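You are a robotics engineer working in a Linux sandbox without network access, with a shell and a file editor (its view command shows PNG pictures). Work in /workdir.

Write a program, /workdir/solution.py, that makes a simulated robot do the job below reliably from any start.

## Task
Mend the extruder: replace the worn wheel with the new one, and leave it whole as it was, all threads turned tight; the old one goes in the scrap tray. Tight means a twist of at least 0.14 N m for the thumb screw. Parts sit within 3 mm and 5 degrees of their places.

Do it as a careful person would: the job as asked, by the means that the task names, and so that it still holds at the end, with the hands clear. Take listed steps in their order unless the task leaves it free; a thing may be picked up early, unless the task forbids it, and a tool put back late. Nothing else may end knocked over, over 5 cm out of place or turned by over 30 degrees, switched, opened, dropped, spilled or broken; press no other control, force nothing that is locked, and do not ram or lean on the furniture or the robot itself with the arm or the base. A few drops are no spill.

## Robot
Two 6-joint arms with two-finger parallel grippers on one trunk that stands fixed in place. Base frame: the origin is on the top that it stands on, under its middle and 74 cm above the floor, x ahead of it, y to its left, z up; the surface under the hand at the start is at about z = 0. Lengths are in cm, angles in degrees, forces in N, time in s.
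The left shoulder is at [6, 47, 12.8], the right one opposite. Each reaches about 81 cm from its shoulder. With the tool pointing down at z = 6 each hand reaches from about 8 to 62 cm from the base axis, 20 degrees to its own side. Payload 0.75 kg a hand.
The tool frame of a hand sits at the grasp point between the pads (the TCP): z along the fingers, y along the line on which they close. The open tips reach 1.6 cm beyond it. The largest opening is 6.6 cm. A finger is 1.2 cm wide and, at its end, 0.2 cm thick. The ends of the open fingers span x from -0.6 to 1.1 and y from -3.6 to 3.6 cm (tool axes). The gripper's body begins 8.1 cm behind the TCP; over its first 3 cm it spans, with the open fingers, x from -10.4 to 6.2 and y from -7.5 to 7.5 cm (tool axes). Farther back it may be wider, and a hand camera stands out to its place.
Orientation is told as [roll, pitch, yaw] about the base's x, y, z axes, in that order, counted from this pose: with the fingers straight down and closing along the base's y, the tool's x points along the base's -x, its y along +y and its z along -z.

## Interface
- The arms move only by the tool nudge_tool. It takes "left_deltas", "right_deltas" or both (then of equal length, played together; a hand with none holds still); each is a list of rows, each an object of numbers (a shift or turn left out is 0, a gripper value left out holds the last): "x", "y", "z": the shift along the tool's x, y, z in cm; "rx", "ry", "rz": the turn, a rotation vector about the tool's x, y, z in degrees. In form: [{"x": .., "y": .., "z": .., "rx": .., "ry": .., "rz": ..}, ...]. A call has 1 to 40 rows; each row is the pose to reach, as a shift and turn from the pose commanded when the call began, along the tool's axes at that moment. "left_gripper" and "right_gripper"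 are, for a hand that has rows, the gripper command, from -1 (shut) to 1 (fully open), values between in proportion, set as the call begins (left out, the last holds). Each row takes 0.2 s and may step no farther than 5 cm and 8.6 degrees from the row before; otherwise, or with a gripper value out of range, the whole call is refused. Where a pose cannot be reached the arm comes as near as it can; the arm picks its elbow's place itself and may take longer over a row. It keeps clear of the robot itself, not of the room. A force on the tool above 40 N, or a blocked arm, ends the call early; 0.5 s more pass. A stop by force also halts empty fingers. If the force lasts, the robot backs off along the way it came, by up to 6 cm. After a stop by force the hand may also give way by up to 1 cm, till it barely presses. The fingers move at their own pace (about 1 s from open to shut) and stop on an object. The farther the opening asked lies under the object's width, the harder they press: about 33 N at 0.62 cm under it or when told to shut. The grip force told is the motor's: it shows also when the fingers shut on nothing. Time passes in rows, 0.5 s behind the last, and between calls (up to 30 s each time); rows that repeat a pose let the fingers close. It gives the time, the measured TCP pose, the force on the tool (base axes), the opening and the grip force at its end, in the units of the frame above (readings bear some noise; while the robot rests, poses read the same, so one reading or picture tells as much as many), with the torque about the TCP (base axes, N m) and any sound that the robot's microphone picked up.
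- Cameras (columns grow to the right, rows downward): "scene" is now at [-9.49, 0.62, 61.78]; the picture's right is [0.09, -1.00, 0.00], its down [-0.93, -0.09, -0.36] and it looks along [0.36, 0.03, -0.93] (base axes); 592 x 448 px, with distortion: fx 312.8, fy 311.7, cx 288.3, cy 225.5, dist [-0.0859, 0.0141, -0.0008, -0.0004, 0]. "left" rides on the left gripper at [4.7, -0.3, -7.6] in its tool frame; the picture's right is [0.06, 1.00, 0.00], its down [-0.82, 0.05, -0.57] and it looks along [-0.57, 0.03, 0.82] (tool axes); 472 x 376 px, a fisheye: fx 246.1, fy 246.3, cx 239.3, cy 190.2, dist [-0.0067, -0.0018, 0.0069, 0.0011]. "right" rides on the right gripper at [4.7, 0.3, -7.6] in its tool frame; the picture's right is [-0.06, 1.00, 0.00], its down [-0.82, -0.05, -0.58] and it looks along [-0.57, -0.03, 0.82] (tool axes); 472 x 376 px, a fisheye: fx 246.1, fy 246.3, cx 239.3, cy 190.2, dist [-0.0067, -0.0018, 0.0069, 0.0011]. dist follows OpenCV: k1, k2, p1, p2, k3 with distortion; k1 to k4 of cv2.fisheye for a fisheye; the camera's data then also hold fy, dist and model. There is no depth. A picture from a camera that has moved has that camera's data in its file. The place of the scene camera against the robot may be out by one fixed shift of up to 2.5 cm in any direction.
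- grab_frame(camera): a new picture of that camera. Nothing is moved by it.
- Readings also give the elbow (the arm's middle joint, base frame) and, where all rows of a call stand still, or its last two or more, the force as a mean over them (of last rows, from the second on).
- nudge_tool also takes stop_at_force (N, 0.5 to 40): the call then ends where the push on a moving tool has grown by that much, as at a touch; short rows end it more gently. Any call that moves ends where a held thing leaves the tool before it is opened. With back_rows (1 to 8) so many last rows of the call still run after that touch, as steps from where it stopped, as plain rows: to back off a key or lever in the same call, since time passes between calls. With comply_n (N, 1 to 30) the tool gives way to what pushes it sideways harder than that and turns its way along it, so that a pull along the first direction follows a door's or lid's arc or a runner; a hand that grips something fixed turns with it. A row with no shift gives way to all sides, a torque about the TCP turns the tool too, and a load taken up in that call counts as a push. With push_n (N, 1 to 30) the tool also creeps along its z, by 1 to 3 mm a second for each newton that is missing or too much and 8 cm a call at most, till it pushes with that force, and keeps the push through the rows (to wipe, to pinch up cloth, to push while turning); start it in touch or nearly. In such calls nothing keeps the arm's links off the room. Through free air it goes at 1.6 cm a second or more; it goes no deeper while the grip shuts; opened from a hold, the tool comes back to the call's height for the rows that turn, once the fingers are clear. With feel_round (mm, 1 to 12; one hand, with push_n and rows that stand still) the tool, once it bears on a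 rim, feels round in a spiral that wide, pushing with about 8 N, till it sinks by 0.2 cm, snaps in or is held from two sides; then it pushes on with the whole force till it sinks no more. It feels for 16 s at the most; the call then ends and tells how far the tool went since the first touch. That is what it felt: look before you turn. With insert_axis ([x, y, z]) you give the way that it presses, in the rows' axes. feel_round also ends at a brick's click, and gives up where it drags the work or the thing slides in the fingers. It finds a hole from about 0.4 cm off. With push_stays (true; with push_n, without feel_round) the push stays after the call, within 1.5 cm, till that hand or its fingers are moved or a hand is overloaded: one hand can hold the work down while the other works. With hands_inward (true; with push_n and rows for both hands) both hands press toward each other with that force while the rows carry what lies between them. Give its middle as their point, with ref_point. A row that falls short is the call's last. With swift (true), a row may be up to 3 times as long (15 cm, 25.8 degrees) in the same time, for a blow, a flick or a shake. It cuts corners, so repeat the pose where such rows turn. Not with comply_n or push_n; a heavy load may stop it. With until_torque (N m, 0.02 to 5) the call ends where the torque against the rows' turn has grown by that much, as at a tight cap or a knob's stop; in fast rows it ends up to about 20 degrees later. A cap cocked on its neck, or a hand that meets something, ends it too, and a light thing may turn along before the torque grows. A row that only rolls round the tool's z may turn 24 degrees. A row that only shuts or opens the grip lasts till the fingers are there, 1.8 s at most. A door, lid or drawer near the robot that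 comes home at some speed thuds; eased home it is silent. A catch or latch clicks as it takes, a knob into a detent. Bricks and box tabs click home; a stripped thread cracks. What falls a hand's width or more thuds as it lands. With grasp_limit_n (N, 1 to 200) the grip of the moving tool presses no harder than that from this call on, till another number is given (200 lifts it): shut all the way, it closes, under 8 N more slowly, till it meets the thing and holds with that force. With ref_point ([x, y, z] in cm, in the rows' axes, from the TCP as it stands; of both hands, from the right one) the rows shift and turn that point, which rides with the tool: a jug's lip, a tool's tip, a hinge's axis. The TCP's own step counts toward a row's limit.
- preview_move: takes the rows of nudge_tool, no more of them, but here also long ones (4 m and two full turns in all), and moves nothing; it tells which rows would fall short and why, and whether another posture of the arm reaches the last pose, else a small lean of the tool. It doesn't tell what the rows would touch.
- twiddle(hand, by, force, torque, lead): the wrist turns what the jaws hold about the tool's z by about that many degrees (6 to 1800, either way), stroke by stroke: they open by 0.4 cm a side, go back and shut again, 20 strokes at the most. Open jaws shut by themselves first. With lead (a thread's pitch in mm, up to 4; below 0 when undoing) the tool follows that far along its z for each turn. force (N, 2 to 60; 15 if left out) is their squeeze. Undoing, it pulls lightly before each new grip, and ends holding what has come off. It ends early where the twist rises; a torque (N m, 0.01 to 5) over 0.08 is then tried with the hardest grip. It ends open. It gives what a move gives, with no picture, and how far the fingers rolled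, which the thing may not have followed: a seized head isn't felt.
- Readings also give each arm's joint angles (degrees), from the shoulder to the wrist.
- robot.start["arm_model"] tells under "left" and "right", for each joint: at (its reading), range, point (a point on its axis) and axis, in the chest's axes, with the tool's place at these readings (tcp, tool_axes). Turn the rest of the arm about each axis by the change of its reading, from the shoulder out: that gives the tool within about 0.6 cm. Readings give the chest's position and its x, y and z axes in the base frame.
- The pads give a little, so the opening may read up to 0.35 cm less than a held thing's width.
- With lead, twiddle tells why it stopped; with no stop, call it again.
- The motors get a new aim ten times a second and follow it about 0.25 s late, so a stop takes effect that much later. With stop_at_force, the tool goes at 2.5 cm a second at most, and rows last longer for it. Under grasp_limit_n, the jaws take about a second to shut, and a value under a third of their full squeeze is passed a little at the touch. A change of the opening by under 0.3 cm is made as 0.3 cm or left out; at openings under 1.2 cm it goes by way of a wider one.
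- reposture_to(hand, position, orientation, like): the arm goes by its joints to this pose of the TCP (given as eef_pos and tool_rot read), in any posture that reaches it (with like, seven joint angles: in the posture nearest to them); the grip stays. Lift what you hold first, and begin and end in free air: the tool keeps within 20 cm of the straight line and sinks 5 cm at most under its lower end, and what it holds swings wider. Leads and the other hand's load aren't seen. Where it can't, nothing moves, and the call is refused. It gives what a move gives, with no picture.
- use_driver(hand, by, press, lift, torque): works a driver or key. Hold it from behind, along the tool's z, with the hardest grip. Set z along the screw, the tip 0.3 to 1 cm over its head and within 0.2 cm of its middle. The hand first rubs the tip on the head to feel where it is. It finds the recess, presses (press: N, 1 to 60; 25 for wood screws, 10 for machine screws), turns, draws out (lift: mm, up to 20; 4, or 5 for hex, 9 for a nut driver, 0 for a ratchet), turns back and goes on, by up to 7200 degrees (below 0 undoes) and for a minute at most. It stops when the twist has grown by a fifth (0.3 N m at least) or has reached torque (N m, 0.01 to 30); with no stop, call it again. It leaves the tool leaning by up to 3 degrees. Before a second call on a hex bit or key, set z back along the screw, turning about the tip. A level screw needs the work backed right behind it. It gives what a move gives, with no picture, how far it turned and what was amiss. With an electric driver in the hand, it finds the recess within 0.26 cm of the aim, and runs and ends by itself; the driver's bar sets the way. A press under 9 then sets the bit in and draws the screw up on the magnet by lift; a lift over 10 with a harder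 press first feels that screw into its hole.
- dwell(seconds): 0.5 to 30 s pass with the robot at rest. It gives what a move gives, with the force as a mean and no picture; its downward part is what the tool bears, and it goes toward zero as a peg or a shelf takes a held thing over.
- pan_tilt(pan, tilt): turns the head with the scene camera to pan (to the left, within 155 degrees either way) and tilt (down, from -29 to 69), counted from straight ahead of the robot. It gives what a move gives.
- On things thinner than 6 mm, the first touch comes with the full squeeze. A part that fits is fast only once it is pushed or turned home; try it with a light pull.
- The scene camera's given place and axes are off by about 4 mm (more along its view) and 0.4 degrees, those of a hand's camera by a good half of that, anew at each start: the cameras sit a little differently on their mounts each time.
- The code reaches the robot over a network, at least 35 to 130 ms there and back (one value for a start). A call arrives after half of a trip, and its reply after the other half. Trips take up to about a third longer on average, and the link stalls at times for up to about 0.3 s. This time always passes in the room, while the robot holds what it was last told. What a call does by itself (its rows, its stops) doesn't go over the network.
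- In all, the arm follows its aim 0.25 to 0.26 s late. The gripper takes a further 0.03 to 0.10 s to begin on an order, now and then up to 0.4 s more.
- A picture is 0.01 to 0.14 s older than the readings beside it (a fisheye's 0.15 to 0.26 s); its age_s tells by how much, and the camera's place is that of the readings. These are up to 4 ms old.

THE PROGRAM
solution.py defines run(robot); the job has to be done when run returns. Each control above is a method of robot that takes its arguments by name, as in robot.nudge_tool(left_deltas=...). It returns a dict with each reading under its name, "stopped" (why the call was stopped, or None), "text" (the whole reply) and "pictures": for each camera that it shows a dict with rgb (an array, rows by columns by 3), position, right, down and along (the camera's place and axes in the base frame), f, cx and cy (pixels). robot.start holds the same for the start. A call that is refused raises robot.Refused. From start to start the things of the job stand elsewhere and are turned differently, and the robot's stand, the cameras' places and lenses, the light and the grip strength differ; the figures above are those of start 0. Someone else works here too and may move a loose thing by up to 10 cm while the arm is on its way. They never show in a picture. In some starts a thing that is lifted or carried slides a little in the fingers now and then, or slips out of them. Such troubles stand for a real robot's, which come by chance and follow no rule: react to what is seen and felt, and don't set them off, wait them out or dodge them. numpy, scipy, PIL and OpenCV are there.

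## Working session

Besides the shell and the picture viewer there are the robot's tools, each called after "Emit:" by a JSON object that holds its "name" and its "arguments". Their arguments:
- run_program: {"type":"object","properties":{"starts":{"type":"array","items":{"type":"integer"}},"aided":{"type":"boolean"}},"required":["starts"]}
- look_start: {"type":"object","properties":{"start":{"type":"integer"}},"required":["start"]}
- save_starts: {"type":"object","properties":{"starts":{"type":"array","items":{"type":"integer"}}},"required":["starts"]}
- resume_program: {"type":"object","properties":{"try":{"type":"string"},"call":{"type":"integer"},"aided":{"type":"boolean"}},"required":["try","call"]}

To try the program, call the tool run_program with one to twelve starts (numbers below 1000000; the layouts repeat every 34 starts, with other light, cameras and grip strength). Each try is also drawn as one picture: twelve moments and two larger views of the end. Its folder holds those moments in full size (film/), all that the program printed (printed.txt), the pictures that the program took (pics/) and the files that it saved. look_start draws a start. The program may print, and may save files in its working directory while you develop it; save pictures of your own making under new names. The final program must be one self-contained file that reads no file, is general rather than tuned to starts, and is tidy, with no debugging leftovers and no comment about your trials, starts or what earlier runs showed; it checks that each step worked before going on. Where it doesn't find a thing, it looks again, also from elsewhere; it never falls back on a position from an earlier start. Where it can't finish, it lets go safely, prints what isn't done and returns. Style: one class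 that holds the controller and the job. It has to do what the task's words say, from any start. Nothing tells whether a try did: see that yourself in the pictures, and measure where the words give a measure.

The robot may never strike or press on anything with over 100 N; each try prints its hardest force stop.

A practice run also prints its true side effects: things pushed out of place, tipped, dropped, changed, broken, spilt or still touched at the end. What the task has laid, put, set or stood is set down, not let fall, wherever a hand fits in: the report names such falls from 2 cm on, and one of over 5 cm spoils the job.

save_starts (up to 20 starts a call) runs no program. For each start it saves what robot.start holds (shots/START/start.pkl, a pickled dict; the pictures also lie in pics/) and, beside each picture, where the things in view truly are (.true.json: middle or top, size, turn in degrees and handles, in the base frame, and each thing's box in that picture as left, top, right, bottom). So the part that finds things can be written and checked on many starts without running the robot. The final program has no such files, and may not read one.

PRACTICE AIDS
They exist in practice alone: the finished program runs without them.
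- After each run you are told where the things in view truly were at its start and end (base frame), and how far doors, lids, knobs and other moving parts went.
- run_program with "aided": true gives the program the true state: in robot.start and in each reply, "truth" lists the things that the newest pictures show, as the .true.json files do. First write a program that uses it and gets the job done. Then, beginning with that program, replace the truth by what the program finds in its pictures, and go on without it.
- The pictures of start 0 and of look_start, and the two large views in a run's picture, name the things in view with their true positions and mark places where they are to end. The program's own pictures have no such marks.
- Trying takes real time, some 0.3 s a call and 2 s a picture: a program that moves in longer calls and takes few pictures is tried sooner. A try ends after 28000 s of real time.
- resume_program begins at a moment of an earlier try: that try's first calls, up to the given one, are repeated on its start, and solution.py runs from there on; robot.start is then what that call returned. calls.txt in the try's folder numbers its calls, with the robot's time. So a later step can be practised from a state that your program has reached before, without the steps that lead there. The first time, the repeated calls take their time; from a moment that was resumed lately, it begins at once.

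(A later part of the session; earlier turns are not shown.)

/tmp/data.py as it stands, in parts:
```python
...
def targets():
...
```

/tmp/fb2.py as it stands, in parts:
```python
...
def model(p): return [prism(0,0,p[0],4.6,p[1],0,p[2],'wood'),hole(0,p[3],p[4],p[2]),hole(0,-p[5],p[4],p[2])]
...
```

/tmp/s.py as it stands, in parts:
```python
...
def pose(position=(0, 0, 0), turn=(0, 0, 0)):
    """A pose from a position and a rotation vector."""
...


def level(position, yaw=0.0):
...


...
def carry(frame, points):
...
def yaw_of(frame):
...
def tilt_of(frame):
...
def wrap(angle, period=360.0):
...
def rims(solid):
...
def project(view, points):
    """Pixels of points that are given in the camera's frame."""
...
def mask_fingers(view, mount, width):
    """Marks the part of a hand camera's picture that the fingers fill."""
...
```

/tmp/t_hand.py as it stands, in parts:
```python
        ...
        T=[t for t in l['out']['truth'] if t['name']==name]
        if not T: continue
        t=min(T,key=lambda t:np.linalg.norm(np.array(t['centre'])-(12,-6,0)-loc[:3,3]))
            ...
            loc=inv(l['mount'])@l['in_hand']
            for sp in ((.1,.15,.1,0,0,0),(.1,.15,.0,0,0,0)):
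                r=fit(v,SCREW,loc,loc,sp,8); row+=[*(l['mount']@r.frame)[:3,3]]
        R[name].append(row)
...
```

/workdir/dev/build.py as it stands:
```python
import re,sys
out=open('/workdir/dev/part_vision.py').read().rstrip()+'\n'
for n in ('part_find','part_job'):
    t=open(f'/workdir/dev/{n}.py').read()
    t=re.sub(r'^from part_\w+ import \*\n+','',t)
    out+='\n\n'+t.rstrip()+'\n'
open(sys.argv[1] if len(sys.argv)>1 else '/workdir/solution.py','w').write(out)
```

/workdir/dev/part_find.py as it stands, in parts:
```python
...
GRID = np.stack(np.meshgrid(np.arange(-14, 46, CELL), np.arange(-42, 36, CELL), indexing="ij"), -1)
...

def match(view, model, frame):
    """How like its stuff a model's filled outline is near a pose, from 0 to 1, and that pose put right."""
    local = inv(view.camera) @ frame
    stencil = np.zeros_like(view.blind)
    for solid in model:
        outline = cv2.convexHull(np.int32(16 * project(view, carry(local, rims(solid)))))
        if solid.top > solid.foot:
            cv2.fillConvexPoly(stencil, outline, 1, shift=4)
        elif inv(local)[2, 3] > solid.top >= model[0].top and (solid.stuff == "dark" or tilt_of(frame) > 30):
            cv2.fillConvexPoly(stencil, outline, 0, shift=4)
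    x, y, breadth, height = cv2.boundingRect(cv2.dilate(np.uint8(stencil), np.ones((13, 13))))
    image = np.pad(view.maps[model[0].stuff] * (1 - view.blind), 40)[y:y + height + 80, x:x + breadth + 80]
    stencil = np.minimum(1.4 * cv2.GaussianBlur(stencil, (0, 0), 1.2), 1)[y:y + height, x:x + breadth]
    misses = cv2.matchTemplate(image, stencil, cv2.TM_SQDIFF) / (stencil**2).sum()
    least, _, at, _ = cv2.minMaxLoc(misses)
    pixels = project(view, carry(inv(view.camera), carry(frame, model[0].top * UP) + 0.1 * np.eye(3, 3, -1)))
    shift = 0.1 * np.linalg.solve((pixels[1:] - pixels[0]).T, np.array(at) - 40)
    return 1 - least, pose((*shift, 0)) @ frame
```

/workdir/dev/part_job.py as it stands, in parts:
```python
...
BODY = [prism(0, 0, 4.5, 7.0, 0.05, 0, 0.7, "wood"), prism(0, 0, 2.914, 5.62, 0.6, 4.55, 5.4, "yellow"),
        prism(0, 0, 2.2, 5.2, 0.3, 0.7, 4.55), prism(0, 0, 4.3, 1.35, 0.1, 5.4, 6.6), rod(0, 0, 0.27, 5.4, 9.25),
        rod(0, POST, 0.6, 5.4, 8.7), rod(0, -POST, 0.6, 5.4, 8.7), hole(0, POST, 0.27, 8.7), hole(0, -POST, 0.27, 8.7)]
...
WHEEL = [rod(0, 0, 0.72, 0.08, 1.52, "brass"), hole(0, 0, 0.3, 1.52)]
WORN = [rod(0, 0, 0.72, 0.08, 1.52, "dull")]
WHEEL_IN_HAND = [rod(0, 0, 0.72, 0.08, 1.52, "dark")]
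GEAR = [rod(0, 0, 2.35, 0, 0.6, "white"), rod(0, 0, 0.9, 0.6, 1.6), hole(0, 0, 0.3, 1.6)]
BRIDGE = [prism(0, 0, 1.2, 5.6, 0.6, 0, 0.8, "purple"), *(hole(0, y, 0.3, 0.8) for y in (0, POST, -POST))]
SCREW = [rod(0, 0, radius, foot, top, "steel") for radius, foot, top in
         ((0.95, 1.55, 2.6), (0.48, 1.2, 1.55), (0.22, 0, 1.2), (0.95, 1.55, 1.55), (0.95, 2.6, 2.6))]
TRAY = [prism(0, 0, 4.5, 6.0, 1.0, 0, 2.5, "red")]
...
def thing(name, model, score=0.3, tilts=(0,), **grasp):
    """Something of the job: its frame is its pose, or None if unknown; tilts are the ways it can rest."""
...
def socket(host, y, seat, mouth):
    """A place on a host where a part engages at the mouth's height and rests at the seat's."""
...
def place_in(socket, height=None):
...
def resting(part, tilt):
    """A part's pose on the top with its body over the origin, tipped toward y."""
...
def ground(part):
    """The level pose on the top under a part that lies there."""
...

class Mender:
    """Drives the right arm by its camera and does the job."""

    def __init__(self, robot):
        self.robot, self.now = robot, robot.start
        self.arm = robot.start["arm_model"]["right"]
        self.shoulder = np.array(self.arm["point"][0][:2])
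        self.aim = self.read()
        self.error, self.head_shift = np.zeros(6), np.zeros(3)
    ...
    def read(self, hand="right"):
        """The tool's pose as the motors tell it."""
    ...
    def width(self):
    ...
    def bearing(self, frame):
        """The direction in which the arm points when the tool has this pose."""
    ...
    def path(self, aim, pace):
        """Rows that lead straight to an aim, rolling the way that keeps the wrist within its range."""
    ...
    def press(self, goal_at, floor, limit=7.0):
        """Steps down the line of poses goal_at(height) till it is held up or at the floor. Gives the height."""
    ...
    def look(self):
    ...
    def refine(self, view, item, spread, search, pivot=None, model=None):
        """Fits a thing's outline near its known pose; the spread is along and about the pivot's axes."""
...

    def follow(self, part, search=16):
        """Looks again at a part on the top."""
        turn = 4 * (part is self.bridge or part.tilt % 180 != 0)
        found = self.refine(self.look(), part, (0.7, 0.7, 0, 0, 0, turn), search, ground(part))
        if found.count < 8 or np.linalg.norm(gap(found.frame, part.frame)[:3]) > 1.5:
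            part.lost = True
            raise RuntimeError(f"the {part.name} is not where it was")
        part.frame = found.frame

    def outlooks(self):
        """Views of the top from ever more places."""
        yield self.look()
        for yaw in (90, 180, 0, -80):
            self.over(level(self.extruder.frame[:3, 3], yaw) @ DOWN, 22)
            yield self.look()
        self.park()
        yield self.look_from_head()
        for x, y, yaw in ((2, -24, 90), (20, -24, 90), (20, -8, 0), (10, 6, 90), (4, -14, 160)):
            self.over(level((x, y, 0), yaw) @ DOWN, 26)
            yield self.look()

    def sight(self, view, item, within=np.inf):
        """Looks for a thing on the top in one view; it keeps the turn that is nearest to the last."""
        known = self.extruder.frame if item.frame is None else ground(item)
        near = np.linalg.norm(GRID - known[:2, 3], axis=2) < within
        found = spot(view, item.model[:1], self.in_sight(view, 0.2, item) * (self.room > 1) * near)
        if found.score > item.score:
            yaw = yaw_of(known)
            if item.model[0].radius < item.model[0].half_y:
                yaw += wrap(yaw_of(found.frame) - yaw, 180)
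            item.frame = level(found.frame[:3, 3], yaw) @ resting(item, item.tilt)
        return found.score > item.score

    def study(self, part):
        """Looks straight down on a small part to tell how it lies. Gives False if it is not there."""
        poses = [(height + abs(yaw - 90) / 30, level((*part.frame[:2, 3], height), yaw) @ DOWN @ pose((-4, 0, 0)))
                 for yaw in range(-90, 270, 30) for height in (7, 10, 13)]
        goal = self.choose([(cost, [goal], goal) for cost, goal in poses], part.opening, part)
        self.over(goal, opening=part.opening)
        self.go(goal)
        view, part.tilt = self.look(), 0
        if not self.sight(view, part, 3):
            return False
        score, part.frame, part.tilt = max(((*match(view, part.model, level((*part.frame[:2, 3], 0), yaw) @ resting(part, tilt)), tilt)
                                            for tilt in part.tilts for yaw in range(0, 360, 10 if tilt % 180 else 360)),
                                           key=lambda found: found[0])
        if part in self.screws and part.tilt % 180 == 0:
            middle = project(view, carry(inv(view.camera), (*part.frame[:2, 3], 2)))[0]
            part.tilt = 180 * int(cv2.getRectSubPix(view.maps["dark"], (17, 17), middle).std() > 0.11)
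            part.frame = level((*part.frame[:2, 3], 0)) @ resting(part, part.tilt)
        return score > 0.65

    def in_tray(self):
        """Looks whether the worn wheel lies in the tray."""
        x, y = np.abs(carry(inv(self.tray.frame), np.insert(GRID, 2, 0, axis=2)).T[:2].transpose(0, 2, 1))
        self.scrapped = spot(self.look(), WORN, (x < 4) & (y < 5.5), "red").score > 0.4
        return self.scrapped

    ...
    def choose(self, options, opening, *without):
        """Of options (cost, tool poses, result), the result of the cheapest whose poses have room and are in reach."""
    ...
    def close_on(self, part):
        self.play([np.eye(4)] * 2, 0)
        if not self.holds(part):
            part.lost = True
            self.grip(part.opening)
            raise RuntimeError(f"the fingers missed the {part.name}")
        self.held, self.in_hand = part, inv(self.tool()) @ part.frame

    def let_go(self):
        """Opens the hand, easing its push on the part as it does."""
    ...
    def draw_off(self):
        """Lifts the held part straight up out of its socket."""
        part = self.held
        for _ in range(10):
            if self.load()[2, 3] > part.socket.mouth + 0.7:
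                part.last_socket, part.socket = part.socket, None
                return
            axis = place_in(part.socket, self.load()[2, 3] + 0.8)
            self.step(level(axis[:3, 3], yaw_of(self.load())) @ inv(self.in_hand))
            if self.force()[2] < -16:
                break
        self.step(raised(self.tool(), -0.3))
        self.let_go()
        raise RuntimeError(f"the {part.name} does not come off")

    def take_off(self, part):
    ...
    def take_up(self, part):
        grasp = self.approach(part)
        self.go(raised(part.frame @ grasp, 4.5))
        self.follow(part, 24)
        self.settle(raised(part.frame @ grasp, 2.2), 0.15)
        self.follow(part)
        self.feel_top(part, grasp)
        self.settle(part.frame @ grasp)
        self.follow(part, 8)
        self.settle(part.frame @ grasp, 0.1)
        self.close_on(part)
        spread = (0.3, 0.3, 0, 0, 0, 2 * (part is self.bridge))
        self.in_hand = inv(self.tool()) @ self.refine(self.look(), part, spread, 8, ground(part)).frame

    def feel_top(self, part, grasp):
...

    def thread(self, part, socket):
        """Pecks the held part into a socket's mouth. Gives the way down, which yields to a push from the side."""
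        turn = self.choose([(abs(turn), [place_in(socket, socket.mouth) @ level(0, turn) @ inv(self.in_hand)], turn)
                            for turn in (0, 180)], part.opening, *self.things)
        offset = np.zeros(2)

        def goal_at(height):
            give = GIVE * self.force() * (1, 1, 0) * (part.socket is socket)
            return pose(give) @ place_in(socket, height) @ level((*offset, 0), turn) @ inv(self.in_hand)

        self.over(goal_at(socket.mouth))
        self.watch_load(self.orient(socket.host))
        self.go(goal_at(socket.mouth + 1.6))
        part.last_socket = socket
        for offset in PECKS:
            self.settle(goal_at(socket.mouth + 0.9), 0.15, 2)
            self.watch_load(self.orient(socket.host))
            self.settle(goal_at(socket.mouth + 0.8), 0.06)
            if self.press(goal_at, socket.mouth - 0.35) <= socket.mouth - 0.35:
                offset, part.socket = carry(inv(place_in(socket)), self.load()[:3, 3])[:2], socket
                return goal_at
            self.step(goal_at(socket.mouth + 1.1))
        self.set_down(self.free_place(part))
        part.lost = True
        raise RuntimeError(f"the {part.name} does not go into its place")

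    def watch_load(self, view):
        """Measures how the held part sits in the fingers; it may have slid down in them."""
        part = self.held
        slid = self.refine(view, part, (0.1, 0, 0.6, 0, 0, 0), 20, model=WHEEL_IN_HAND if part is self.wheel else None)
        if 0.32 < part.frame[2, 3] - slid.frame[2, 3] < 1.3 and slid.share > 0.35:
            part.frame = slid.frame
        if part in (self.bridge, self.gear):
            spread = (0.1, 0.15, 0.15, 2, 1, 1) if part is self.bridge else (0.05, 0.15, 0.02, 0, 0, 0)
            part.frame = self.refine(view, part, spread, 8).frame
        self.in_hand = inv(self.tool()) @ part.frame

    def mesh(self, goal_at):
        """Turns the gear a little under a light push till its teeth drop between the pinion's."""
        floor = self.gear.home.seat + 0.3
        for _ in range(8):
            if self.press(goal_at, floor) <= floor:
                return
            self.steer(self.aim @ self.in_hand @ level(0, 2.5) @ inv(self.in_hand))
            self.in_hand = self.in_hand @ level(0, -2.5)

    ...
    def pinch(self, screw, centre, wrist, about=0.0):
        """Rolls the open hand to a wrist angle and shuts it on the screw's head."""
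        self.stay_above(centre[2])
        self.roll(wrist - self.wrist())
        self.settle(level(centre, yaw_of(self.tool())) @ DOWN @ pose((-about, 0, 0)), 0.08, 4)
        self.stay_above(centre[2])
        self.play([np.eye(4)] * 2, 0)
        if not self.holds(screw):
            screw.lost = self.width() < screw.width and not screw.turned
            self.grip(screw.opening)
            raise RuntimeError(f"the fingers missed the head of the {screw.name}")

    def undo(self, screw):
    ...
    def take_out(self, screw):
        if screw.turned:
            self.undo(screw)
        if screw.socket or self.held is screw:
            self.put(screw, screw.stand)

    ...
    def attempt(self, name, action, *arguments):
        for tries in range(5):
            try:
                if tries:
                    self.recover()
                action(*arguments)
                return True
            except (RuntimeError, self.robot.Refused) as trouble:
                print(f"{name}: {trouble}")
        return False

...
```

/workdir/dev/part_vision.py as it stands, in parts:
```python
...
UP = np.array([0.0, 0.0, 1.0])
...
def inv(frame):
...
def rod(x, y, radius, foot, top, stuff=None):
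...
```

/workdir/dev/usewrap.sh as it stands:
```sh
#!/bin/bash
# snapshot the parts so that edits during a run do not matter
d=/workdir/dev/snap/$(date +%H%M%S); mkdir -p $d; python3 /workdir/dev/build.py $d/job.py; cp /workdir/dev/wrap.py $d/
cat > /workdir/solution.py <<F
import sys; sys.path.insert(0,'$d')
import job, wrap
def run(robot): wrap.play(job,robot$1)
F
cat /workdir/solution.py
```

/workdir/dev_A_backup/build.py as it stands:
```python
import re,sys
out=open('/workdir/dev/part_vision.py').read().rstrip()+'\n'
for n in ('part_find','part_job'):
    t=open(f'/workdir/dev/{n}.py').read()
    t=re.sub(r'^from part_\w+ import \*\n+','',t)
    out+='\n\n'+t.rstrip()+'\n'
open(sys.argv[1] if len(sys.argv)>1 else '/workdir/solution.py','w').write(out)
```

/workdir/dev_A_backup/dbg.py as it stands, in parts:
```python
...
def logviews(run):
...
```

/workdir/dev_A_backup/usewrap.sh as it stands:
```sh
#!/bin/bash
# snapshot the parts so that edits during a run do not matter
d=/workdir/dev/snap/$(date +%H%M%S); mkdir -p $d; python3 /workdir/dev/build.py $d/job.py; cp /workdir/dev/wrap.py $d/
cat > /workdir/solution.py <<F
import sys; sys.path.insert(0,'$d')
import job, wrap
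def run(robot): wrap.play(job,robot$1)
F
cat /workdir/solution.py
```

```bash
cd /workdir && python3 - <<'E'
p='dev/part_find.py'; t=open(p).read()
t=t[:t.index("def match(view, model, frame):")]+'''def match(view, model, frame):
    """How like a model's filled outline its stuff looks near a pose, from 0 to 1, and that pose put right."""
    local, body = inv(view.camera) @ frame, (model[0].foot + model[0].top) / 2
    stencil = np.zeros_like(view.blind)
    for solid in model:
        outline = cv2.convexHull(np.int32(16 * project(view, carry(local, rims(solid)))))
        if solid.top > solid.foot:
            cv2.fillConvexPoly(stencil, outline, 1, shift=4)
        elif inv(local)[2, 3] > solid.top >= model[0].top and (solid.stuff == "dark" or tilt_of(frame) > 30):
            cv2.fillConvexPoly(stencil, outline, 0, shift=4)
    stencil = cv2.GaussianBlur(0.4 * stencil + 0.6 * cv2.erode(stencil, None), (0, 0), 1)
    middle, *beside = project(view, carry(inv(view.camera), carry(frame, body * UP) + np.eye(3, 3, -1)))
    size = 2 * int((body + 0.6) * np.linalg.norm(beside[0] - middle)) + 2
    image = cv2.getRectSubPix(view.maps[model[0].stuff] * (1 - view.blind), (size + 60, size + 60), middle)
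    likeness = cv2.matchTemplate(image, cv2.getRectSubPix(stencil, (size, size), middle), cv2.TM_CCORR_NORMED)
    _, best, _, at = cv2.minMaxLoc(likeness)
    shift = np.linalg.solve((beside - middle).T, np.array(at) - 30)
    return best, pose((*shift, 0)) @ frame
'''
open(p,'w').write(t)
E
cat > /tmp/t_m2.py <<'E'
import sys,time; sys.path.insert(0,'/tmp')
from data import *
from collections import defaultdict
R=defaultdict(list)
for r,i,v,l,t,lean,h,p in targets():
    if np.linalg.norm(p-v.camera[:3,3])>19: continue
    name=t['name']; model={'thumb screw':SCREW,'new wheel':WHEEL,'worn wheel':WORN}.get(name)
    if model is None: continue
    part=thing('s',model); tilts=(0,63,90,180) if model is SCREW else (0,90)
    true=min(tilts,key=lambda a:abs(a-t['tilt'])) if model is SCREW else 90*(45<t['tilt']<135)
    res={tilt:max((match(v,model,level((*p[:2],0),y)@resting(part,tilt)) for y in range(0,360,10 if tilt%180 else 360)),key=lambda a:a[0]) for tilt in tilts}
    b=max(res,key=lambda k:res[k][0]); other=max(res[k][0] for k in res if k!=true and (k%180 or true%180))
    R[name,true].append('%s/%d l%d %.2f%+.2f'%(r[:2],i,lean,res[true][0],res[true][0]-other))
for k,v in R.items(): print(k,' | '.join(v))
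E
python3 /tmp/t_m2.py
```

```text
('new wheel', 0) 13/243 l0 0.93+0.02 | 13/245 l0 0.94+0.04 | 13/252 l40 0.88-0.01 | 13/254 l40 0.87-0.00 | 4/218 l0 0.94+0.04 | 4/220 l0 0.13+0.02 | 4/227 l40 0.00-0.00 | 4/229 l40 0.00+0.00
('thumb screw', 180) 13/262 l0 0.94+0.05 | 13/264 l0 0.92+0.04 | 13/271 l40 0.92+0.07 | 13/273 l40 0.93+0.08 | 17/222 l0 0.93+0.05 | 17/224 l0 0.91+0.04 | 17/232 l40 0.95+0.09 | 17/234 l40 0.98+0.10 | 19/265 l0 0.98+0.08 | 19/267 l0 0.99+0.07 | 19/274 l40 0.97+0.09 | 19/276 l40 0.98+0.09
('thumb screw', 90) 13/281 l0 0.95+0.10 | 13/283 l0 0.94+0.09 | 13/290 l40 0.96+0.06 | 13/292 l40 0.97+0.09 | 17/242 l0 0.91+0.10 | 17/244 l0 0.89+0.09 | 17/251 l40 0.83+0.00 | 17/253 l40 0.83+0.06 | 21/245 l0 0.93+0.03 | 21/247 l0 0.94+0.05 | 21/254 l40 0.96+0.09 | 21/256 l40 0.95+0.09 | 4/275 l0 0.76-0.02 | 4/277 l0 0.76+0.00 | 4/284 l40 0.87+0.03 | 4/286 l40 0.82-0.00 | 8/281 l0 0.96+0.06 | 8/283 l0 0.96+0.06 | 8/290 l40 0.95+0.08 | 8/292 l40 0.94+0.08
('worn wheel', 90) 13/300 l0 0.90+0.03 | 13/302 l0 0.88+0.04 | 13/309 l40 0.85+0.04 | 13/311 l40 0.88+0.03
('new wheel', 90) 17/203 l0 0.92+0.11 | 17/205 l0 0.92+0.11 | 17/212 l40 0.95+0.14 | 17/214 l40 0.95+0.14 | 19/224 l0 0.93+0.12 | 19/226 l0 0.93+0.12 | 19/233 l40 0.94+0.12 | 19/235 l40 0.93+0.12 | 2/239 l0 0.97+0.14 | 2/241 l0 0.96+0.13 | 2/249 l40 0.95+0.13 | 2/251 l40 0.95+0.13 | 21/226 l0 0.95+0.12 | 21/228 l0 0.94+0.13 | 21/235 l40 0.94+0.12 | 21/237 l40 0.95+0.13
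('worn wheel', 0) 17/261 l0 0.94+0.01 | 17/263 l0 0.95+0.03 | 17/270 l40 0.90-0.01 | 17/272 l40 0.88-0.02 | 21/264 l0 0.96+0.01 | 21/266 l0 0.97+0.02 | 21/273 l40 0.89+0.01 | 21/275 l40 0.85+0.00
('thumb screw', 63) 19/243 l0 0.57-0.04 | 19/245 l0 0.61-0.04 | 19/254 l40 0.55-0.04 | 19/256 l40 0.55-0.04 | 4/256 l0 0.95+0.06 | 4/258 l0 0.95+0.06 | 4/265 l40 0.94+0.02 | 4/267 l40 0.93+0.04
('thumb screw', 0) 2/259 l0 0.43-0.32 | 2/261 l0 0.30-0.24 | 2/270 l40 0.35-0.14 | 2/272 l40 0.31-0.16 | 2/280 l0 0.97+0.06 | 2/282 l0 0.97+0.06 | 2/290 l40 0.97+0.13 | 2/292 l40 0.98+0.14 | 5/238 l0 0.95+0.08 | 5/240 l0 0.93+0.05 | 5/248 l40 0.95+0.12 | 5/250 l40 0.96+0.14 | 8/264 l0 0.92+0.03 | 8/266 l0 0.87-0.00 | 8/271 l40 0.95+0.11 | 8/273 l40 0.95+0.12
```

```bash
cd /workdir && cp dev/part_job.py /tmp/part_job_037.py && python3 - <<'E'
p='dev/part_job.py'; t=open(p).read()
def rep(a,b):
    global t
    assert t.count(a)==1,(t.count(a),a)
    t=t.replace(a,b)
def between(a,b): return t[t.index(a):t.index(b)]
rep(between('    def follow(self, part, search=16):','    def outlooks(self):'),'''    def recognise(self, view, part, tilts, yaws):
        """Takes the rest pose near its last that a small part matches best. Gives False if none does."""
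        poses = [(tilt, ground(part) @ level(0, yaw) @ resting(part, tilt))
                 for tilt in tilts for yaw in (yaws if tilt % 180 else [0])]
        score, frame, tilt = max(((*match(view, part.model, frame), tilt) for tilt, frame in poses),
                                 key=lambda found: found[0] + 0.02 * (found[2] == 0))
        if score > 0.7:
            part.frame, part.tilt = frame, tilt
        return score > 0.7

    def follow(self, part, search=16):
        """Looks again at a part on the top."""
        view, tilt = self.look(), part.tilt
        if tilt % 180:
            self.recognise(view, part, [np.sign(tilt) * t for t in part.tilts if t % 180], range(-9, 10, 3))
            if part.tilt != tilt:
                raise RuntimeError(f"the {part.name} lies otherwise than it seemed")
            return
        found = self.refine(view, part, (0.7, 0.7, 0, 0, 0, 4 * (part is self.bridge)), search, ground(part))
        if found.count < 8 or np.linalg.norm(gap(found.frame, part.frame)[:3]) > 1.5:
            part.lost = True
            raise RuntimeError(f"the {part.name} is not where it was")
        part.frame = found.frame

''')
rep(between('''        view, part.tilt = self.look(), 0
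        if not self.sight(view, part, 3):''','    def in_tray(self):'),'''        view, part.tilt = self.look(), 0
        if not (self.sight(view, part, 3) and self.recognise(view, part, part.tilts, range(0, 360, 10))):
            return False
        if part in self.screws and part.tilt % 180 == 0:
            middle = project(view, carry(inv(view.camera), (*part.frame[:2, 3], 2)))[0]
            part.tilt = 180 * int(cv2.getRectSubPix(view.maps["dark"], (17, 17), middle).std() > 0.11)
            part.frame = level((*part.frame[:2, 3], 0)) @ resting(part, part.tilt)
        return True

''')
rep('''        near = np.linalg.norm(GRID - known[:2, 3], axis=2) < within
''','''        near = (np.linalg.norm(GRID - known[:2, 3], axis=2) < within) & (np.linalg.norm(GRID - self.shoulder, axis=2) < 72)
''')
rep('''        self.held, self.in_hand = part, inv(self.tool()) @ part.frame

''','''        self.held, self.in_hand = part, squared(part, inv(self.tool()) @ part.frame)

''')
rep('''        spread = (0.3, 0.3, 0, 0, 0, 2 * (part is self.bridge))
        self.in_hand = inv(self.tool()) @ self.refine(self.look(), part, spread, 8, ground(part)).frame
''','''        if part.tilt % 180 == 0:
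            found = self.refine(self.look(), part, (0.3, 0.3, 0, 0, 0, 2 * (part is self.bridge)), 8, ground(part))
            self.in_hand = squared(part, inv(self.tool()) @ found.frame)
''')
rep('''class Mender:''','''def squared(part, in_hand):
    """A part's pose in the tool frame once the pads have squared it up between them."""
    axis, waist = in_hand[:3, 2], carry(in_hand, part.height * UP)
    return pose(waist * (1, 0, 1), np.degrees(np.cross(axis, axis * (1, 0, 1)))) @ pose(-waist) @ in_hand


class Mender:''')
rep(between('''        turn = self.choose([(abs(turn), [place_in''','''        offset = np.zeros(2)'''),'''        turn, offset = self.turn_for(part, socket), np.zeros(2)
''')
rep('''        turn, offset = self.turn_for(part, socket), np.zeros(2)
        offset = np.zeros(2)
''','''        turn, offset = self.turn_for(part, socket), np.zeros(2)
''')
rep('''    def thread(self, part, socket):''','''    def turn_for(self, part, socket):
        """How to turn the held part over a socket.

        The arm creeps outward when it presses. A screw goes in with the pads in line with the arm, so as not to tip in them.
        """
        options = []
        for turn in range(-180, 180, 10 if part in self.screws else 180):
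            goal = place_in(socket, socket.mouth) @ level(0, turn) @ inv(self.in_hand)
            askew = abs(wrap(yaw_of(goal) + 90 - self.bearing(goal), 180)) * (part in self.screws)
            options.append((askew + abs(wrap(yaw_of(goal) - yaw_of(socket.host.frame) - 90)) / 10, [goal], turn))
        return self.choose(options, part.opening, *self.things)

    def thread(self, part, socket):''')
rep("if self.press(goal_at, socket.mouth - 0.35) <= socket.mouth - 0.35:","if self.press(goal_at, socket.mouth - 0.35, 5) <= socket.mouth - 0.35:")
rep(between('''        slid = self.refine(view, part, (0.1, 0, 0.6''','    def mesh(self'),'''        if tilt_of(DOWN @ self.in_hand) > 15:
            return
        slid = self.refine(view, part, (0, 0, 0.6, 0, 0, 0), 20, model=WHEEL_IN_HAND if part is self.wheel else None)
        if 0.32 < part.frame[2, 3] - slid.frame[2, 3] < 1.3 and slid.share > 0.35:
            part.frame = slid.frame
        if part is not self.wheel:
            spread = (0.1, 0.15, 0.15, 2, 1, 1) if part is self.bridge else (0, 0.12, 0.05, 0, 0, 0)
            part.frame = self.refine(view, part, spread, 8).frame
        self.in_hand = squared(part, inv(self.tool()) @ part.frame)

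''')
rep('''        self.let_go()
        part.tilt = 0
''','''        self.let_go()
        part.tilt = part.turned = 0
''')
rep("screw.lost = self.width() < screw.width and not screw.turned","screw.lost = self.width() < screw.width")
rep('''        if screw.turned:
            self.undo(screw)''','''        if screw.turned and screw.socket:
            self.undo(screw)''')
rep("for tries in range(5):","for tries in range(6):")
open(p,'w').write(t)
E
cat > /tmp/t_gear.py <<'E'
import sys; sys.path.insert(0,'/tmp')
from data import *
rows=[]
for run in sorted(glob.glob('/workdir/runs/03[467]_*')):
    run=os.path.basename(run)
    for i,v,o,l in logviews(run):
        if l['held']!='gear' or l['args']['camera']!='right': continue
        F=l['tool']@l['in_hand']; loc=inv(l['extruder'])@F
        if not(9.8<loc[2,3]<10.9 and abs(loc[0,3])<.6 and abs(loc[1,3])<5.2): continue
        mask_fingers(v,l['mount'],o['right_gripper_width']); v.camera=l['tool']@l['mount']
        t=[t for t in l['out']['truth'] if t['name']=='reduction gear'][0]
        e=fit(v,BODY,inv(v.camera)@l['extruder'],inv(v.camera)@l['tool'],(1,1,1,3,3,3),10,[(GEAR,inv(v.camera)@F)])
        tool=l['extruder']@inv(e.frame)@inv(l['mount'])
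        true=carry(inv(tool)@l['extruder'],np.array(t['centre'])-(12,-6,t['size'][2]/2))
        loc=inv(l['mount'])@l['in_hand']; row=[]
        for R in (2.3,2.35,2.4,2.45):
          for sp in ((0,.12,.05,0,0,0),(0,.12,.2,0,0,0)):
            r=fit(v,[rod(0,0,R,0,.6,'white')]+GEAR[1:],loc,loc,sp,8); row.append([*(true-(l['mount']@r.frame)[:3,3]),r.share])
        rows.append(row); break
A=np.array(rows); print(np.c_[A.mean(0),A.std(0)])
E
python3 /tmp/t_gear.py
```

```text
[[-0.09 -0.    0.12  0.45  0.05  0.03  0.09  0.07]
 [-0.12 -0.    0.19  0.48  0.04  0.03  0.05  0.05]
 [-0.06 -0.    0.11  0.47  0.05  0.03  0.09  0.06]
 [-0.05 -0.    0.09  0.49  0.04  0.03  0.06  0.06]
 [-0.02 -0.    0.09  0.4   0.06  0.03  0.09  0.08]
 [ 0.02 -0.   -0.02  0.47  0.04  0.03  0.06  0.06]
 [-0.02 -0.    0.11  0.27  0.09  0.03  0.1   0.06]
 [ 0.09 -0.   -0.14  0.42  0.03  0.03  0.05  0.07]]
```

```bash
cd /workdir && python3 - <<'E'
t=open('/tmp/t_hand.py').read()
t=t.replace("""            for sp in ((.1,.15,.1,0,0,0),(.1,.15,.0,0,0,0)):
                r=fit(v,SCREW,loc,loc,sp,8); row+=[*(l['mount']@r.frame)[:3,3]]""","""            for rad,foot,top in ((.95,1.55,2.6),(.95,1.55,2.5),(.95,1.45,2.5),(.95,1.5,2.55)):
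                m=[rod(0,0,rad,foot,top,'steel')]+SCREW[1:3]
                r=fit(v,m,loc,loc,(0,.15,.1,0,0,0),8); row+=[*(l['mount']@r.frame)[:3,3]]; R['share%s'%((rad,foot,top),)].append([r.share,r.count,0])""").replace("if not T: continue","if not T or name!='thumb screw': continue")
exec(t)
E
```

```text
share(0.95, 1.55, 2.6) 38 true mean [ 0.62 10.58  0.  ] sd [0.2  3.27 0.  ]
share(0.95, 1.55, 2.5) 38 true mean [ 0.63 10.82  0.  ] sd [0.2  3.22 0.  ]
share(0.95, 1.45, 2.5) 38 true mean [ 0.62 10.89  0.  ] sd [0.19 3.27 0.  ]
share(0.95, 1.5, 2.55) 38 true mean [ 0.62 10.68  0.  ] sd [0.2  3.15 0.  ]
thumb screw 38 true mean [0.29 0.   3.14] sd [0.09 0.03 0.14]
   true-est [-0.02  0.01  0.06] [0.07 0.06 0.07] max [0.17 0.11 0.24]
   true-est [-0.03  0.01  0.04] [0.05 0.06 0.08] max [0.14 0.11 0.26]
   true-est [-0.01  0.01  0.08] [0.05 0.06 0.07] max [0.14 0.11 0.23]
   true-est [0.01 0.01 0.06] [0.05 0.06 0.07] max [0.14 0.11 0.25]
   true-est [-0.01  0.01  0.05] [0.05 0.06 0.07] max [0.14 0.11 0.26]
```

```bash
cd /workdir && python3 - <<'E'
p='dev/part_job.py'; t=open(p).read()
def rep(a,b):
    global t
    assert t.count(a)==1,(t.count(a),a)
    t=t.replace(a,b)
rep("((0.95, 1.55, 2.6), (0.48, 1.2, 1.55), (0.22, 0, 1.2), (0.95, 1.55, 1.55), (0.95, 2.6, 2.6))","((0.95, 1.5, 2.55), (0.48, 1.2, 1.5), (0.22, 0, 1.2), (0.95, 1.5, 1.5), (0.95, 2.55, 2.55))")
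rep("rod(0, 0, 2.35, 0, 0.6, \"white\")","rod(0, 0, 2.39, 0, 0.6, \"white\")")
rep("else (0, 0.12, 0.05, 0, 0, 0)","else (0, 0.15, 0.12, 0, 0, 0)")
open(p,'w').write(t)
E
python3 dev/build.py /tmp/chk.py && python3 -c "import sys; sys.path.insert(0,'/tmp'); import chk" && rm -rf /tmp/claims; dev/usewrap.sh ",extra=wrap.drops([[('out the right',.8)],[('out the left',.7)],[('fit the right',.3)],[('fit the left',.2)],[('fit the left',.5)],[('out the left',.5)],[],[]])"
```

```text
import sys; sys.path.insert(0,'/workdir/dev/snap/180103')
import job, wrap
def run(robot): wrap.play(job,robot,extra=wrap.drops([[('out the right',.8)],[('out the left',.7)],[('fit the right',.3)],[('fit the left',.2)],[('fit the left',.5)],[('out the left',.5)],[],[]]))
```

Emit:
{"name": "run_program", "arguments": {"starts": [2,4,5,13,14,15,17,18], "aided": true}}

```text
start 2: the program ran to its end; ended at 732 s after 516 calls; force stops 0; side effects: ex screw0 on the floor; picture: runs/038_start2/film.png
truly, at the start (base frame, cm): new wheel middle [5.2, -17.0, 0.8], turned -164.0 degrees; reduction gear middle [12.0, -6.0, 7.8], turned -90.0 degrees; extruder bridge middle [12.0, -6.0, 9.1], turned -90.0 degrees; thumb screw middle [12.0, -1.4, 9.6], turned -90.0 degrees; thumb screw middle [12.0, -10.6, 9.6], turned -90.0 degrees; scrap top [12.0, 14.0, 0.4], turned -90.0 degrees; leaflet middle [42.1, -32.0, 13.3], turned 90.0 degrees; screw block middle [18.0, -24.0, 0.9], turned -90.0 degrees; leaflet middle [42.1, 14.6, 13.3], turned -83.0 degrees
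truly, at the end (base frame, cm): new wheel middle [5.2, -17.0, 0.8], turned -164.0 degrees; reduction gear middle [12.0, -6.0, 7.8], turned -90.0 degrees; extruder bridge middle [12.0, -6.0, 9.1], turned -91.0 degrees; thumb screw middle [18.3, -21.4, 1.9], turned 85.0 degrees; scrap top [12.0, 14.0, 0.4], turned -90.0 degrees; screw block middle [18.3, -23.7, 0.9], turned -91.0 degrees; leaflet middle [42.1, -32.0, 13.3], turned 90.0 degrees; leaflet middle [42.1, 14.6, 13.3], turned -83.0 degrees
PLAN [('out the left', 0.7)]
take out the left screw: injected slip
take out the left screw: the fingers missed the left screw
take out the left screw: the fingers missed the left screw
take out the left screw: the fingers missed the left screw
take out the left screw: the fingers missed the left screw
take out the left screw: the fingers missed the left screw
Not done: take out the left screw, take off the bridge, take off the gear, put the worn wheel in the tray, fit the new wheel, fit the gear, fit the bridge, fit the right screw, fit the left screw, tighten the right screw, tighten the left screw

start 4: the program ran to its end; ended at 991 s after 870 calls; force stops 1, the hardest at 42 N; side effects: none; picture: runs/038_start4/film.png
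truly, at the start (base frame, cm): new wheel middle [3.3, -20.0, 0.8], turned -137.0 degrees; reduction gear middle [12.0, -6.0, 7.8], turned -90.0 degrees; extruder bridge middle [12.0, -6.0, 9.1], turned -90.0 degrees; thumb screw middle [12.0, -1.4, 9.6], turned -90.0 degrees; thumb screw middle [12.0, -10.6, 9.6], turned -90.0 degrees; scrap top [12.0, 14.0, 0.4], turned -90.0 degrees; leaflet middle [42.1, -32.0, 13.3], turned 90.0 degrees; screw block middle [18.0, -24.0, 0.9], turned -90.0 degrees; leaflet middle [33.7, 19.1, 13.3], turned -85.0 degrees; thumb nut middle [64.0, -34.5, 0.7], turned 90.0 degrees
truly, at the end (base frame, cm): reduction gear middle [12.0, -6.0, 7.8], turned -90.0 degrees; extruder bridge middle [12.0, -6.0, 9.1], turned -90.0 degrees; thumb screw middle [12.0, -1.4, 9.6], turned -68.0 degrees; thumb screw middle [12.0, -10.6, 9.6], turned 143.0 degrees; worn wheel middle [12.1, 15.0, 1.2], turned -90.0 degrees; scrap top [12.0, 14.0, 0.4], turned -90.0 degrees; leaflet middle [42.1, -32.0, 13.3], turned 90.0 degrees; screw block middle [17.8, -24.6, 0.9], turned -91.0 degrees; leaflet middle [33.7, 19.1, 13.3], turned -85.0 degrees
PLAN [('out the left', 0.5)]
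take out the left screw: injected slip
take off the gear: stopped in row 2 (right hand): the force on the tool passed its limit at 42 N (the readings are from after the stop); the commanded pose is now the measured one
fit the left screw: the hand has no way there
The extruder is mended.

start 5: the program ran to its end; ended at 802 s after 660 calls; force stops 0; side effects: none; picture: runs/038_start5/film.png
truly, at the start (base frame, cm): new wheel middle [6.1, -15.6, 0.8], turned 112.0 degrees; reduction gear middle [12.0, -6.0, 7.8], turned -90.0 degrees; extruder bridge middle [12.0, -6.0, 9.1], turned -90.0 degrees; thumb screw middle [12.0, -1.4, 9.6], turned -90.0 degrees; thumb screw middle [12.0, -10.6, 9.6], turned -90.0 degrees; scrap top [12.0, 14.0, 0.4], turned -90.0 degrees; leaflet middle [42.1, -32.0, 13.3], turned 90.0 degrees; screw block middle [18.0, -24.0, 0.9], turned -90.0 degrees; leaflet middle [36.1, 22.9, 13.3], turned -74.0 degrees; thumb nut middle [64.0, -29.5, 0.7], turned 90.0 degrees
truly, at the end (base frame, cm): reduction gear middle [12.0, -6.0, 7.8], turned -89.0 degrees; extruder bridge middle [12.0, -6.0, 9.1], turned -91.0 degrees; thumb screw middle [21.4, -11.6, 1.3], turned -11.0 degrees; thumb screw middle [12.0, -10.6, 9.9], turned 164.0 degrees; worn wheel middle [12.2, 15.3, 1.2], turned -90.0 degrees; scrap top [12.1, 14.1, 0.4], turned -90.0 degrees; leaflet middle [36.1, 22.9, 13.3], turned -74.0 degrees; screw block middle [18.1, -24.5, 0.9], turned -93.0 degrees; leaflet middle [42.1, -32.0, 13.3], turned 90.0 degrees
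PLAN [('fit the left', 0.5)]
fit the left screw: injected slip
fit the left screw: the outline of the extruder is not clear
fit the left screw: the outline of the extruder is not clear
fit the left screw: the outline of the extruder is not clear
fit the left screw: the outline of the extruder is not clear
fit the left screw: the outline of the extruder is not clear
Not done: fit the left screw, tighten the right screw, tighten the left screw

start 13: the program ran to its end; ended at 816 s after 681 calls; force stops 0; side effects: none; picture: runs/038_start13/film.png
truly, at the start (base frame, cm): new wheel middle [19.5, 5.7, 0.8], turned -22.0 degrees; reduction gear middle [12.0, -6.0, 7.8], turned -90.0 degrees; extruder bridge middle [12.0, -6.0, 9.1], turned -90.0 degrees; thumb screw middle [12.0, -1.4, 9.6], turned -90.0 degrees; thumb screw middle [12.0, -10.6, 9.6], turned -90.0 degrees; scrap top [12.0, 14.0, 0.4], turned -90.0 degrees; leaflet middle [39.2, 14.6, 13.3], turned -91.0 degrees; leaflet middle [42.1, -32.0, 13.3], turned 90.0 degrees; screw block middle [18.0, -24.0, 0.9], turned -90.0 degrees; scrap tray middle [12.0, 14.0, 1.3], turned -90.0 degrees
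truly, at the end (base frame, cm): new wheel middle [12.0, -6.0, 6.2], turned -21.0 degrees; reduction gear middle [12.0, -6.0, 7.8], turned -91.0 degrees; extruder bridge middle [12.0, -6.0, 9.1], turned -90.0 degrees; thumb screw middle [12.0, -1.4, 9.6], turned 136.0 degrees; thumb screw middle [12.0, -10.6, 9.6], turned 122.0 degrees; worn wheel middle [12.2, 12.7, 1.2], turned -91.0 degrees; scrap top [12.0, 13.9, 0.4], turned -90.0 degrees; screw block middle [18.3, -24.0, 0.9], turned -90.0 degrees; leaflet middle [42.1, -32.0, 13.3], turned 90.0 degrees; leaflet middle [39.2, 14.6, 13.3], turned -91.0 degrees
PLAN []
The extruder is mended.

start 14: the program ran to its end; ended at 924 s after 780 calls; force stops 0; side effects: none; picture: runs/038_start14/film.png
truly, at the start (base frame, cm): new wheel middle [19.4, 2.2, 0.8], turned -148.0 degrees; reduction gear middle [12.0, -6.0, 7.8], turned -90.0 degrees; extruder bridge middle [12.0, -6.0, 9.1], turned -90.0 degrees; thumb screw middle [12.0, -1.4, 9.6], turned -90.0 degrees; thumb screw middle [12.0, -10.6, 9.6], turned -90.0 degrees; scrap top [12.0, 14.0, 0.4], turned -90.0 degrees; leaflet middle [42.1, -32.0, 13.3], turned 90.0 degrees; leaflet middle [37.0, 20.6, 13.3], turned -99.0 degrees; screw block middle [18.0, -24.0, 0.9], turned -90.0 degrees; scrap tray middle [12.0, 14.0, 1.3], turned -90.0 degrees; thumb nut middle [64.0, -24.5, 0.7], turned 90.0 degrees; output flange middle [67.5, 9.0, 2.3], turned 90.0 degrees; ring roller middle [69.5, -29.5, 0.7], turned 90.0 degrees; ring roller middle [69.5, -34.0, 0.7], turned 90.0 degrees
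truly, at the end (base frame, cm): new wheel middle [12.0, -6.0, 6.2], turned 152.0 degrees; reduction gear middle [12.0, -6.0, 7.8], turned -89.0 degrees; extruder bridge middle [12.0, -6.0, 9.1], turned -90.0 degrees; thumb screw middle [12.0, -1.4, 9.6], turned 128.0 degrees; thumb screw middle [12.0, -10.6, 9.6], turned 1.0 degrees; worn wheel middle [12.1, 12.1, 1.2], turned -89.0 degrees; scrap top [11.9, 13.5, 0.4], turned -90.0 degrees; screw block middle [18.0, -24.4, 0.9], turned -92.0 degrees; leaflet middle [42.1, -32.0, 13.3], turned 90.0 degrees; leaflet middle [37.0, 20.6, 13.3], turned -99.0 degrees
PLAN [('fit the right', 0.3)]
fit the right screw: injected slip
The extruder is mended.

start 15: the program ran to its end; ended at 898 s after 787 calls; force stops 0; side effects: none; picture: runs/038_start15/film.png
truly, at the start (base frame, cm): new wheel middle [22.3, -8.6, 0.8], turned 160.0 degrees; reduction gear middle [12.0, -6.0, 7.8], turned -90.0 degrees; extruder bridge middle [12.0, -6.0, 9.1], turned -90.0 degrees; thumb screw middle [12.0, -1.4, 9.6], turned -90.0 degrees; thumb screw middle [12.0, -10.6, 9.6], turned -90.0 degrees; scrap top [12.0, 14.0, 0.4], turned -90.0 degrees; leaflet middle [38.4, 15.9, 13.3], turned -93.0 degrees; leaflet middle [42.1, -32.0, 13.3], turned 90.0 degrees; screw block middle [18.0, -24.0, 0.9], turned -90.0 degrees; scrap tray middle [12.0, 14.0, 1.3], turned -90.0 degrees; thumb nut middle [64.0, -24.5, 0.7], turned 90.0 degrees; thumb nut middle [64.0, -29.5, 0.7], turned 90.0 degrees; thumb nut middle [64.0, -34.5, 0.7], turned 90.0 degrees; thick ball bearing middle [66.5, -18.5, 0.4], turned 90.0 degrees
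truly, at the end (base frame, cm): new wheel middle [12.0, -6.0, 6.2], turned 40.0 degrees; reduction gear middle [12.0, -6.0, 7.8], turned -53.0 degrees; extruder bridge middle [12.0, -6.0, 9.1], turned -90.0 degrees; thumb screw middle [12.0, -1.4, 9.6], turned -54.0 degrees; thumb screw middle [12.0, -10.6, 9.6], turned 144.0 degrees; worn wheel middle [12.3, 14.7, 1.2], turned -91.0 degrees; scrap top [12.0, 13.8, 0.4], turned -90.0 degrees; leaflet middle [42.1, -32.0, 13.3], turned 90.0 degrees; screw block middle [19.0, -24.4, 0.9], turned -91.0 degrees; leaflet middle [38.4, 15.9, 13.3], turned -93.0 degrees
PLAN []
The extruder is mended.

start 17: the program ran to its end; ended at 920 s after 783 calls; force stops 5, the hardest at 52 N; side effects: none; picture: runs/038_start17/film.png
truly, at the start (base frame, cm): new wheel middle [8.2, -30.2, 0.8], turned -103.0 degrees; reduction gear middle [12.0, -6.0, 7.8], turned -90.0 degrees; extruder bridge middle [12.0, -6.0, 9.1], turned -90.0 degrees; thumb screw middle [12.0, -1.4, 9.6], turned -90.0 degrees; thumb screw middle [12.0, -10.6, 9.6], turned -90.0 degrees; scrap top [12.0, 14.0, 0.4], turned -90.0 degrees; leaflet middle [42.1, -32.0, 13.3], turned 90.0 degrees; screw block middle [18.0, -24.0, 0.9], turned -90.0 degrees; leaflet middle [35.9, 14.0, 13.3], turned -82.0 degrees
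truly, at the end (base frame, cm): reduction gear middle [12.0, -6.0, 7.8], turned -92.0 degrees; extruder bridge middle [12.0, -6.0, 9.1], turned -89.0 degrees; thumb screw middle [21.2, -6.3, 1.0], turned -134.0 degrees; thumb screw middle [12.0, -10.6, 9.9], turned 165.0 degrees; worn wheel middle [12.0, 14.3, 1.2], turned -91.0 degrees; scrap top [11.9, 13.4, 0.4], turned -90.0 degrees; screw block middle [17.9, -24.3, 0.9], turned -91.0 degrees; leaflet middle [42.1, -32.0, 13.3], turned 90.0 degrees; leaflet middle [38.9, 15.1, 13.3], turned -75.0 degrees
PLAN [('fit the left', 0.2)]
fit the left screw: injected slip
fit the left screw: stopped in row 3 (right hand): the force on the tool passed its limit at 52 N (the readings are from after the stop); the commanded pose is now the measured one
fit the left screw: stopped in row 3 (right hand): the force on the tool passed its limit at 47 N (the readings are from after the stop); the commanded pose is now the measured one
fit the left screw: stopped in row 3 (right hand): the force on the tool passed its limit at 48 N (the readings are from after the stop); the commanded pose is now the measured one
fit the left screw: stopped in row 2 (right hand): the force on the tool passed its limit at 44 N (the readings are from after the stop); the commanded pose is now the measured one
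fit the left screw: stopped in row 3 (right hand): the force on the tool passed its limit at 42 N (the readings are from after the stop); the commanded pose is now the measured one
Not done: fit the left screw, tighten the right screw, tighten the left screw

start 18: the program ran to its end; ended at 501 s after 351 calls; force stops 0; side effects: none; picture: runs/038_start18/film.png
truly, at the start (base frame, cm): new wheel middle [19.9, -11.4, 0.8], turned 39.0 degrees; reduction gear middle [12.0, -6.0, 7.8], turned -90.0 degrees; extruder bridge middle [12.0, -6.0, 9.1], turned -90.0 degrees; thumb screw middle [12.0, -1.4, 9.6], turned -90.0 degrees; thumb screw middle [12.0, -10.6, 9.6], turned -90.0 degrees; scrap top [12.0, 14.0, 0.4], turned -90.0 degrees; leaflet middle [42.1, -32.0, 13.3], turned 90.0 degrees; screw block middle [18.0, -24.0, 0.9], turned -90.0 degrees; leaflet middle [35.6, 18.8, 13.3], turned -103.0 degrees
truly, at the end (base frame, cm): new wheel middle [19.9, -11.4, 0.8], turned 39.0 degrees; reduction gear middle [12.0, -6.0, 7.8], turned -90.0 degrees; extruder bridge middle [12.0, -6.0, 9.1], turned -90.0 degrees; thumb screw middle [12.0, -1.4, 9.6], turned -90.0 degrees; thumb screw middle [18.3, -21.9, 3.1], turned 84.0 degrees; scrap top [12.0, 14.0, 0.4], turned -90.0 degrees; leaflet middle [42.1, -32.0, 13.3], turned 90.0 degrees; screw block middle [18.0, -24.0, 0.9], turned -90.0 degrees; leaflet middle [35.6, 18.8, 13.3], turned -103.0 degrees
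PLAN [('out the right', 0.8)]
take out the right screw: injected slip
take out the right screw: the fingers missed the right screw
take out the right screw: the fingers missed the right screw
take out the right screw: the fingers missed the right screw
take out the right screw: the fingers missed the right screw
take out the right screw: the fingers missed the right screw
Not done: take out the right screw, take out the left screw, take off the bridge, take off the gear, put the worn wheel in the tray, fit the new wheel, fit the gear, fit the bridge, fit the right screw, fit the left screw, tighten the right screw, tighten the left screw
```

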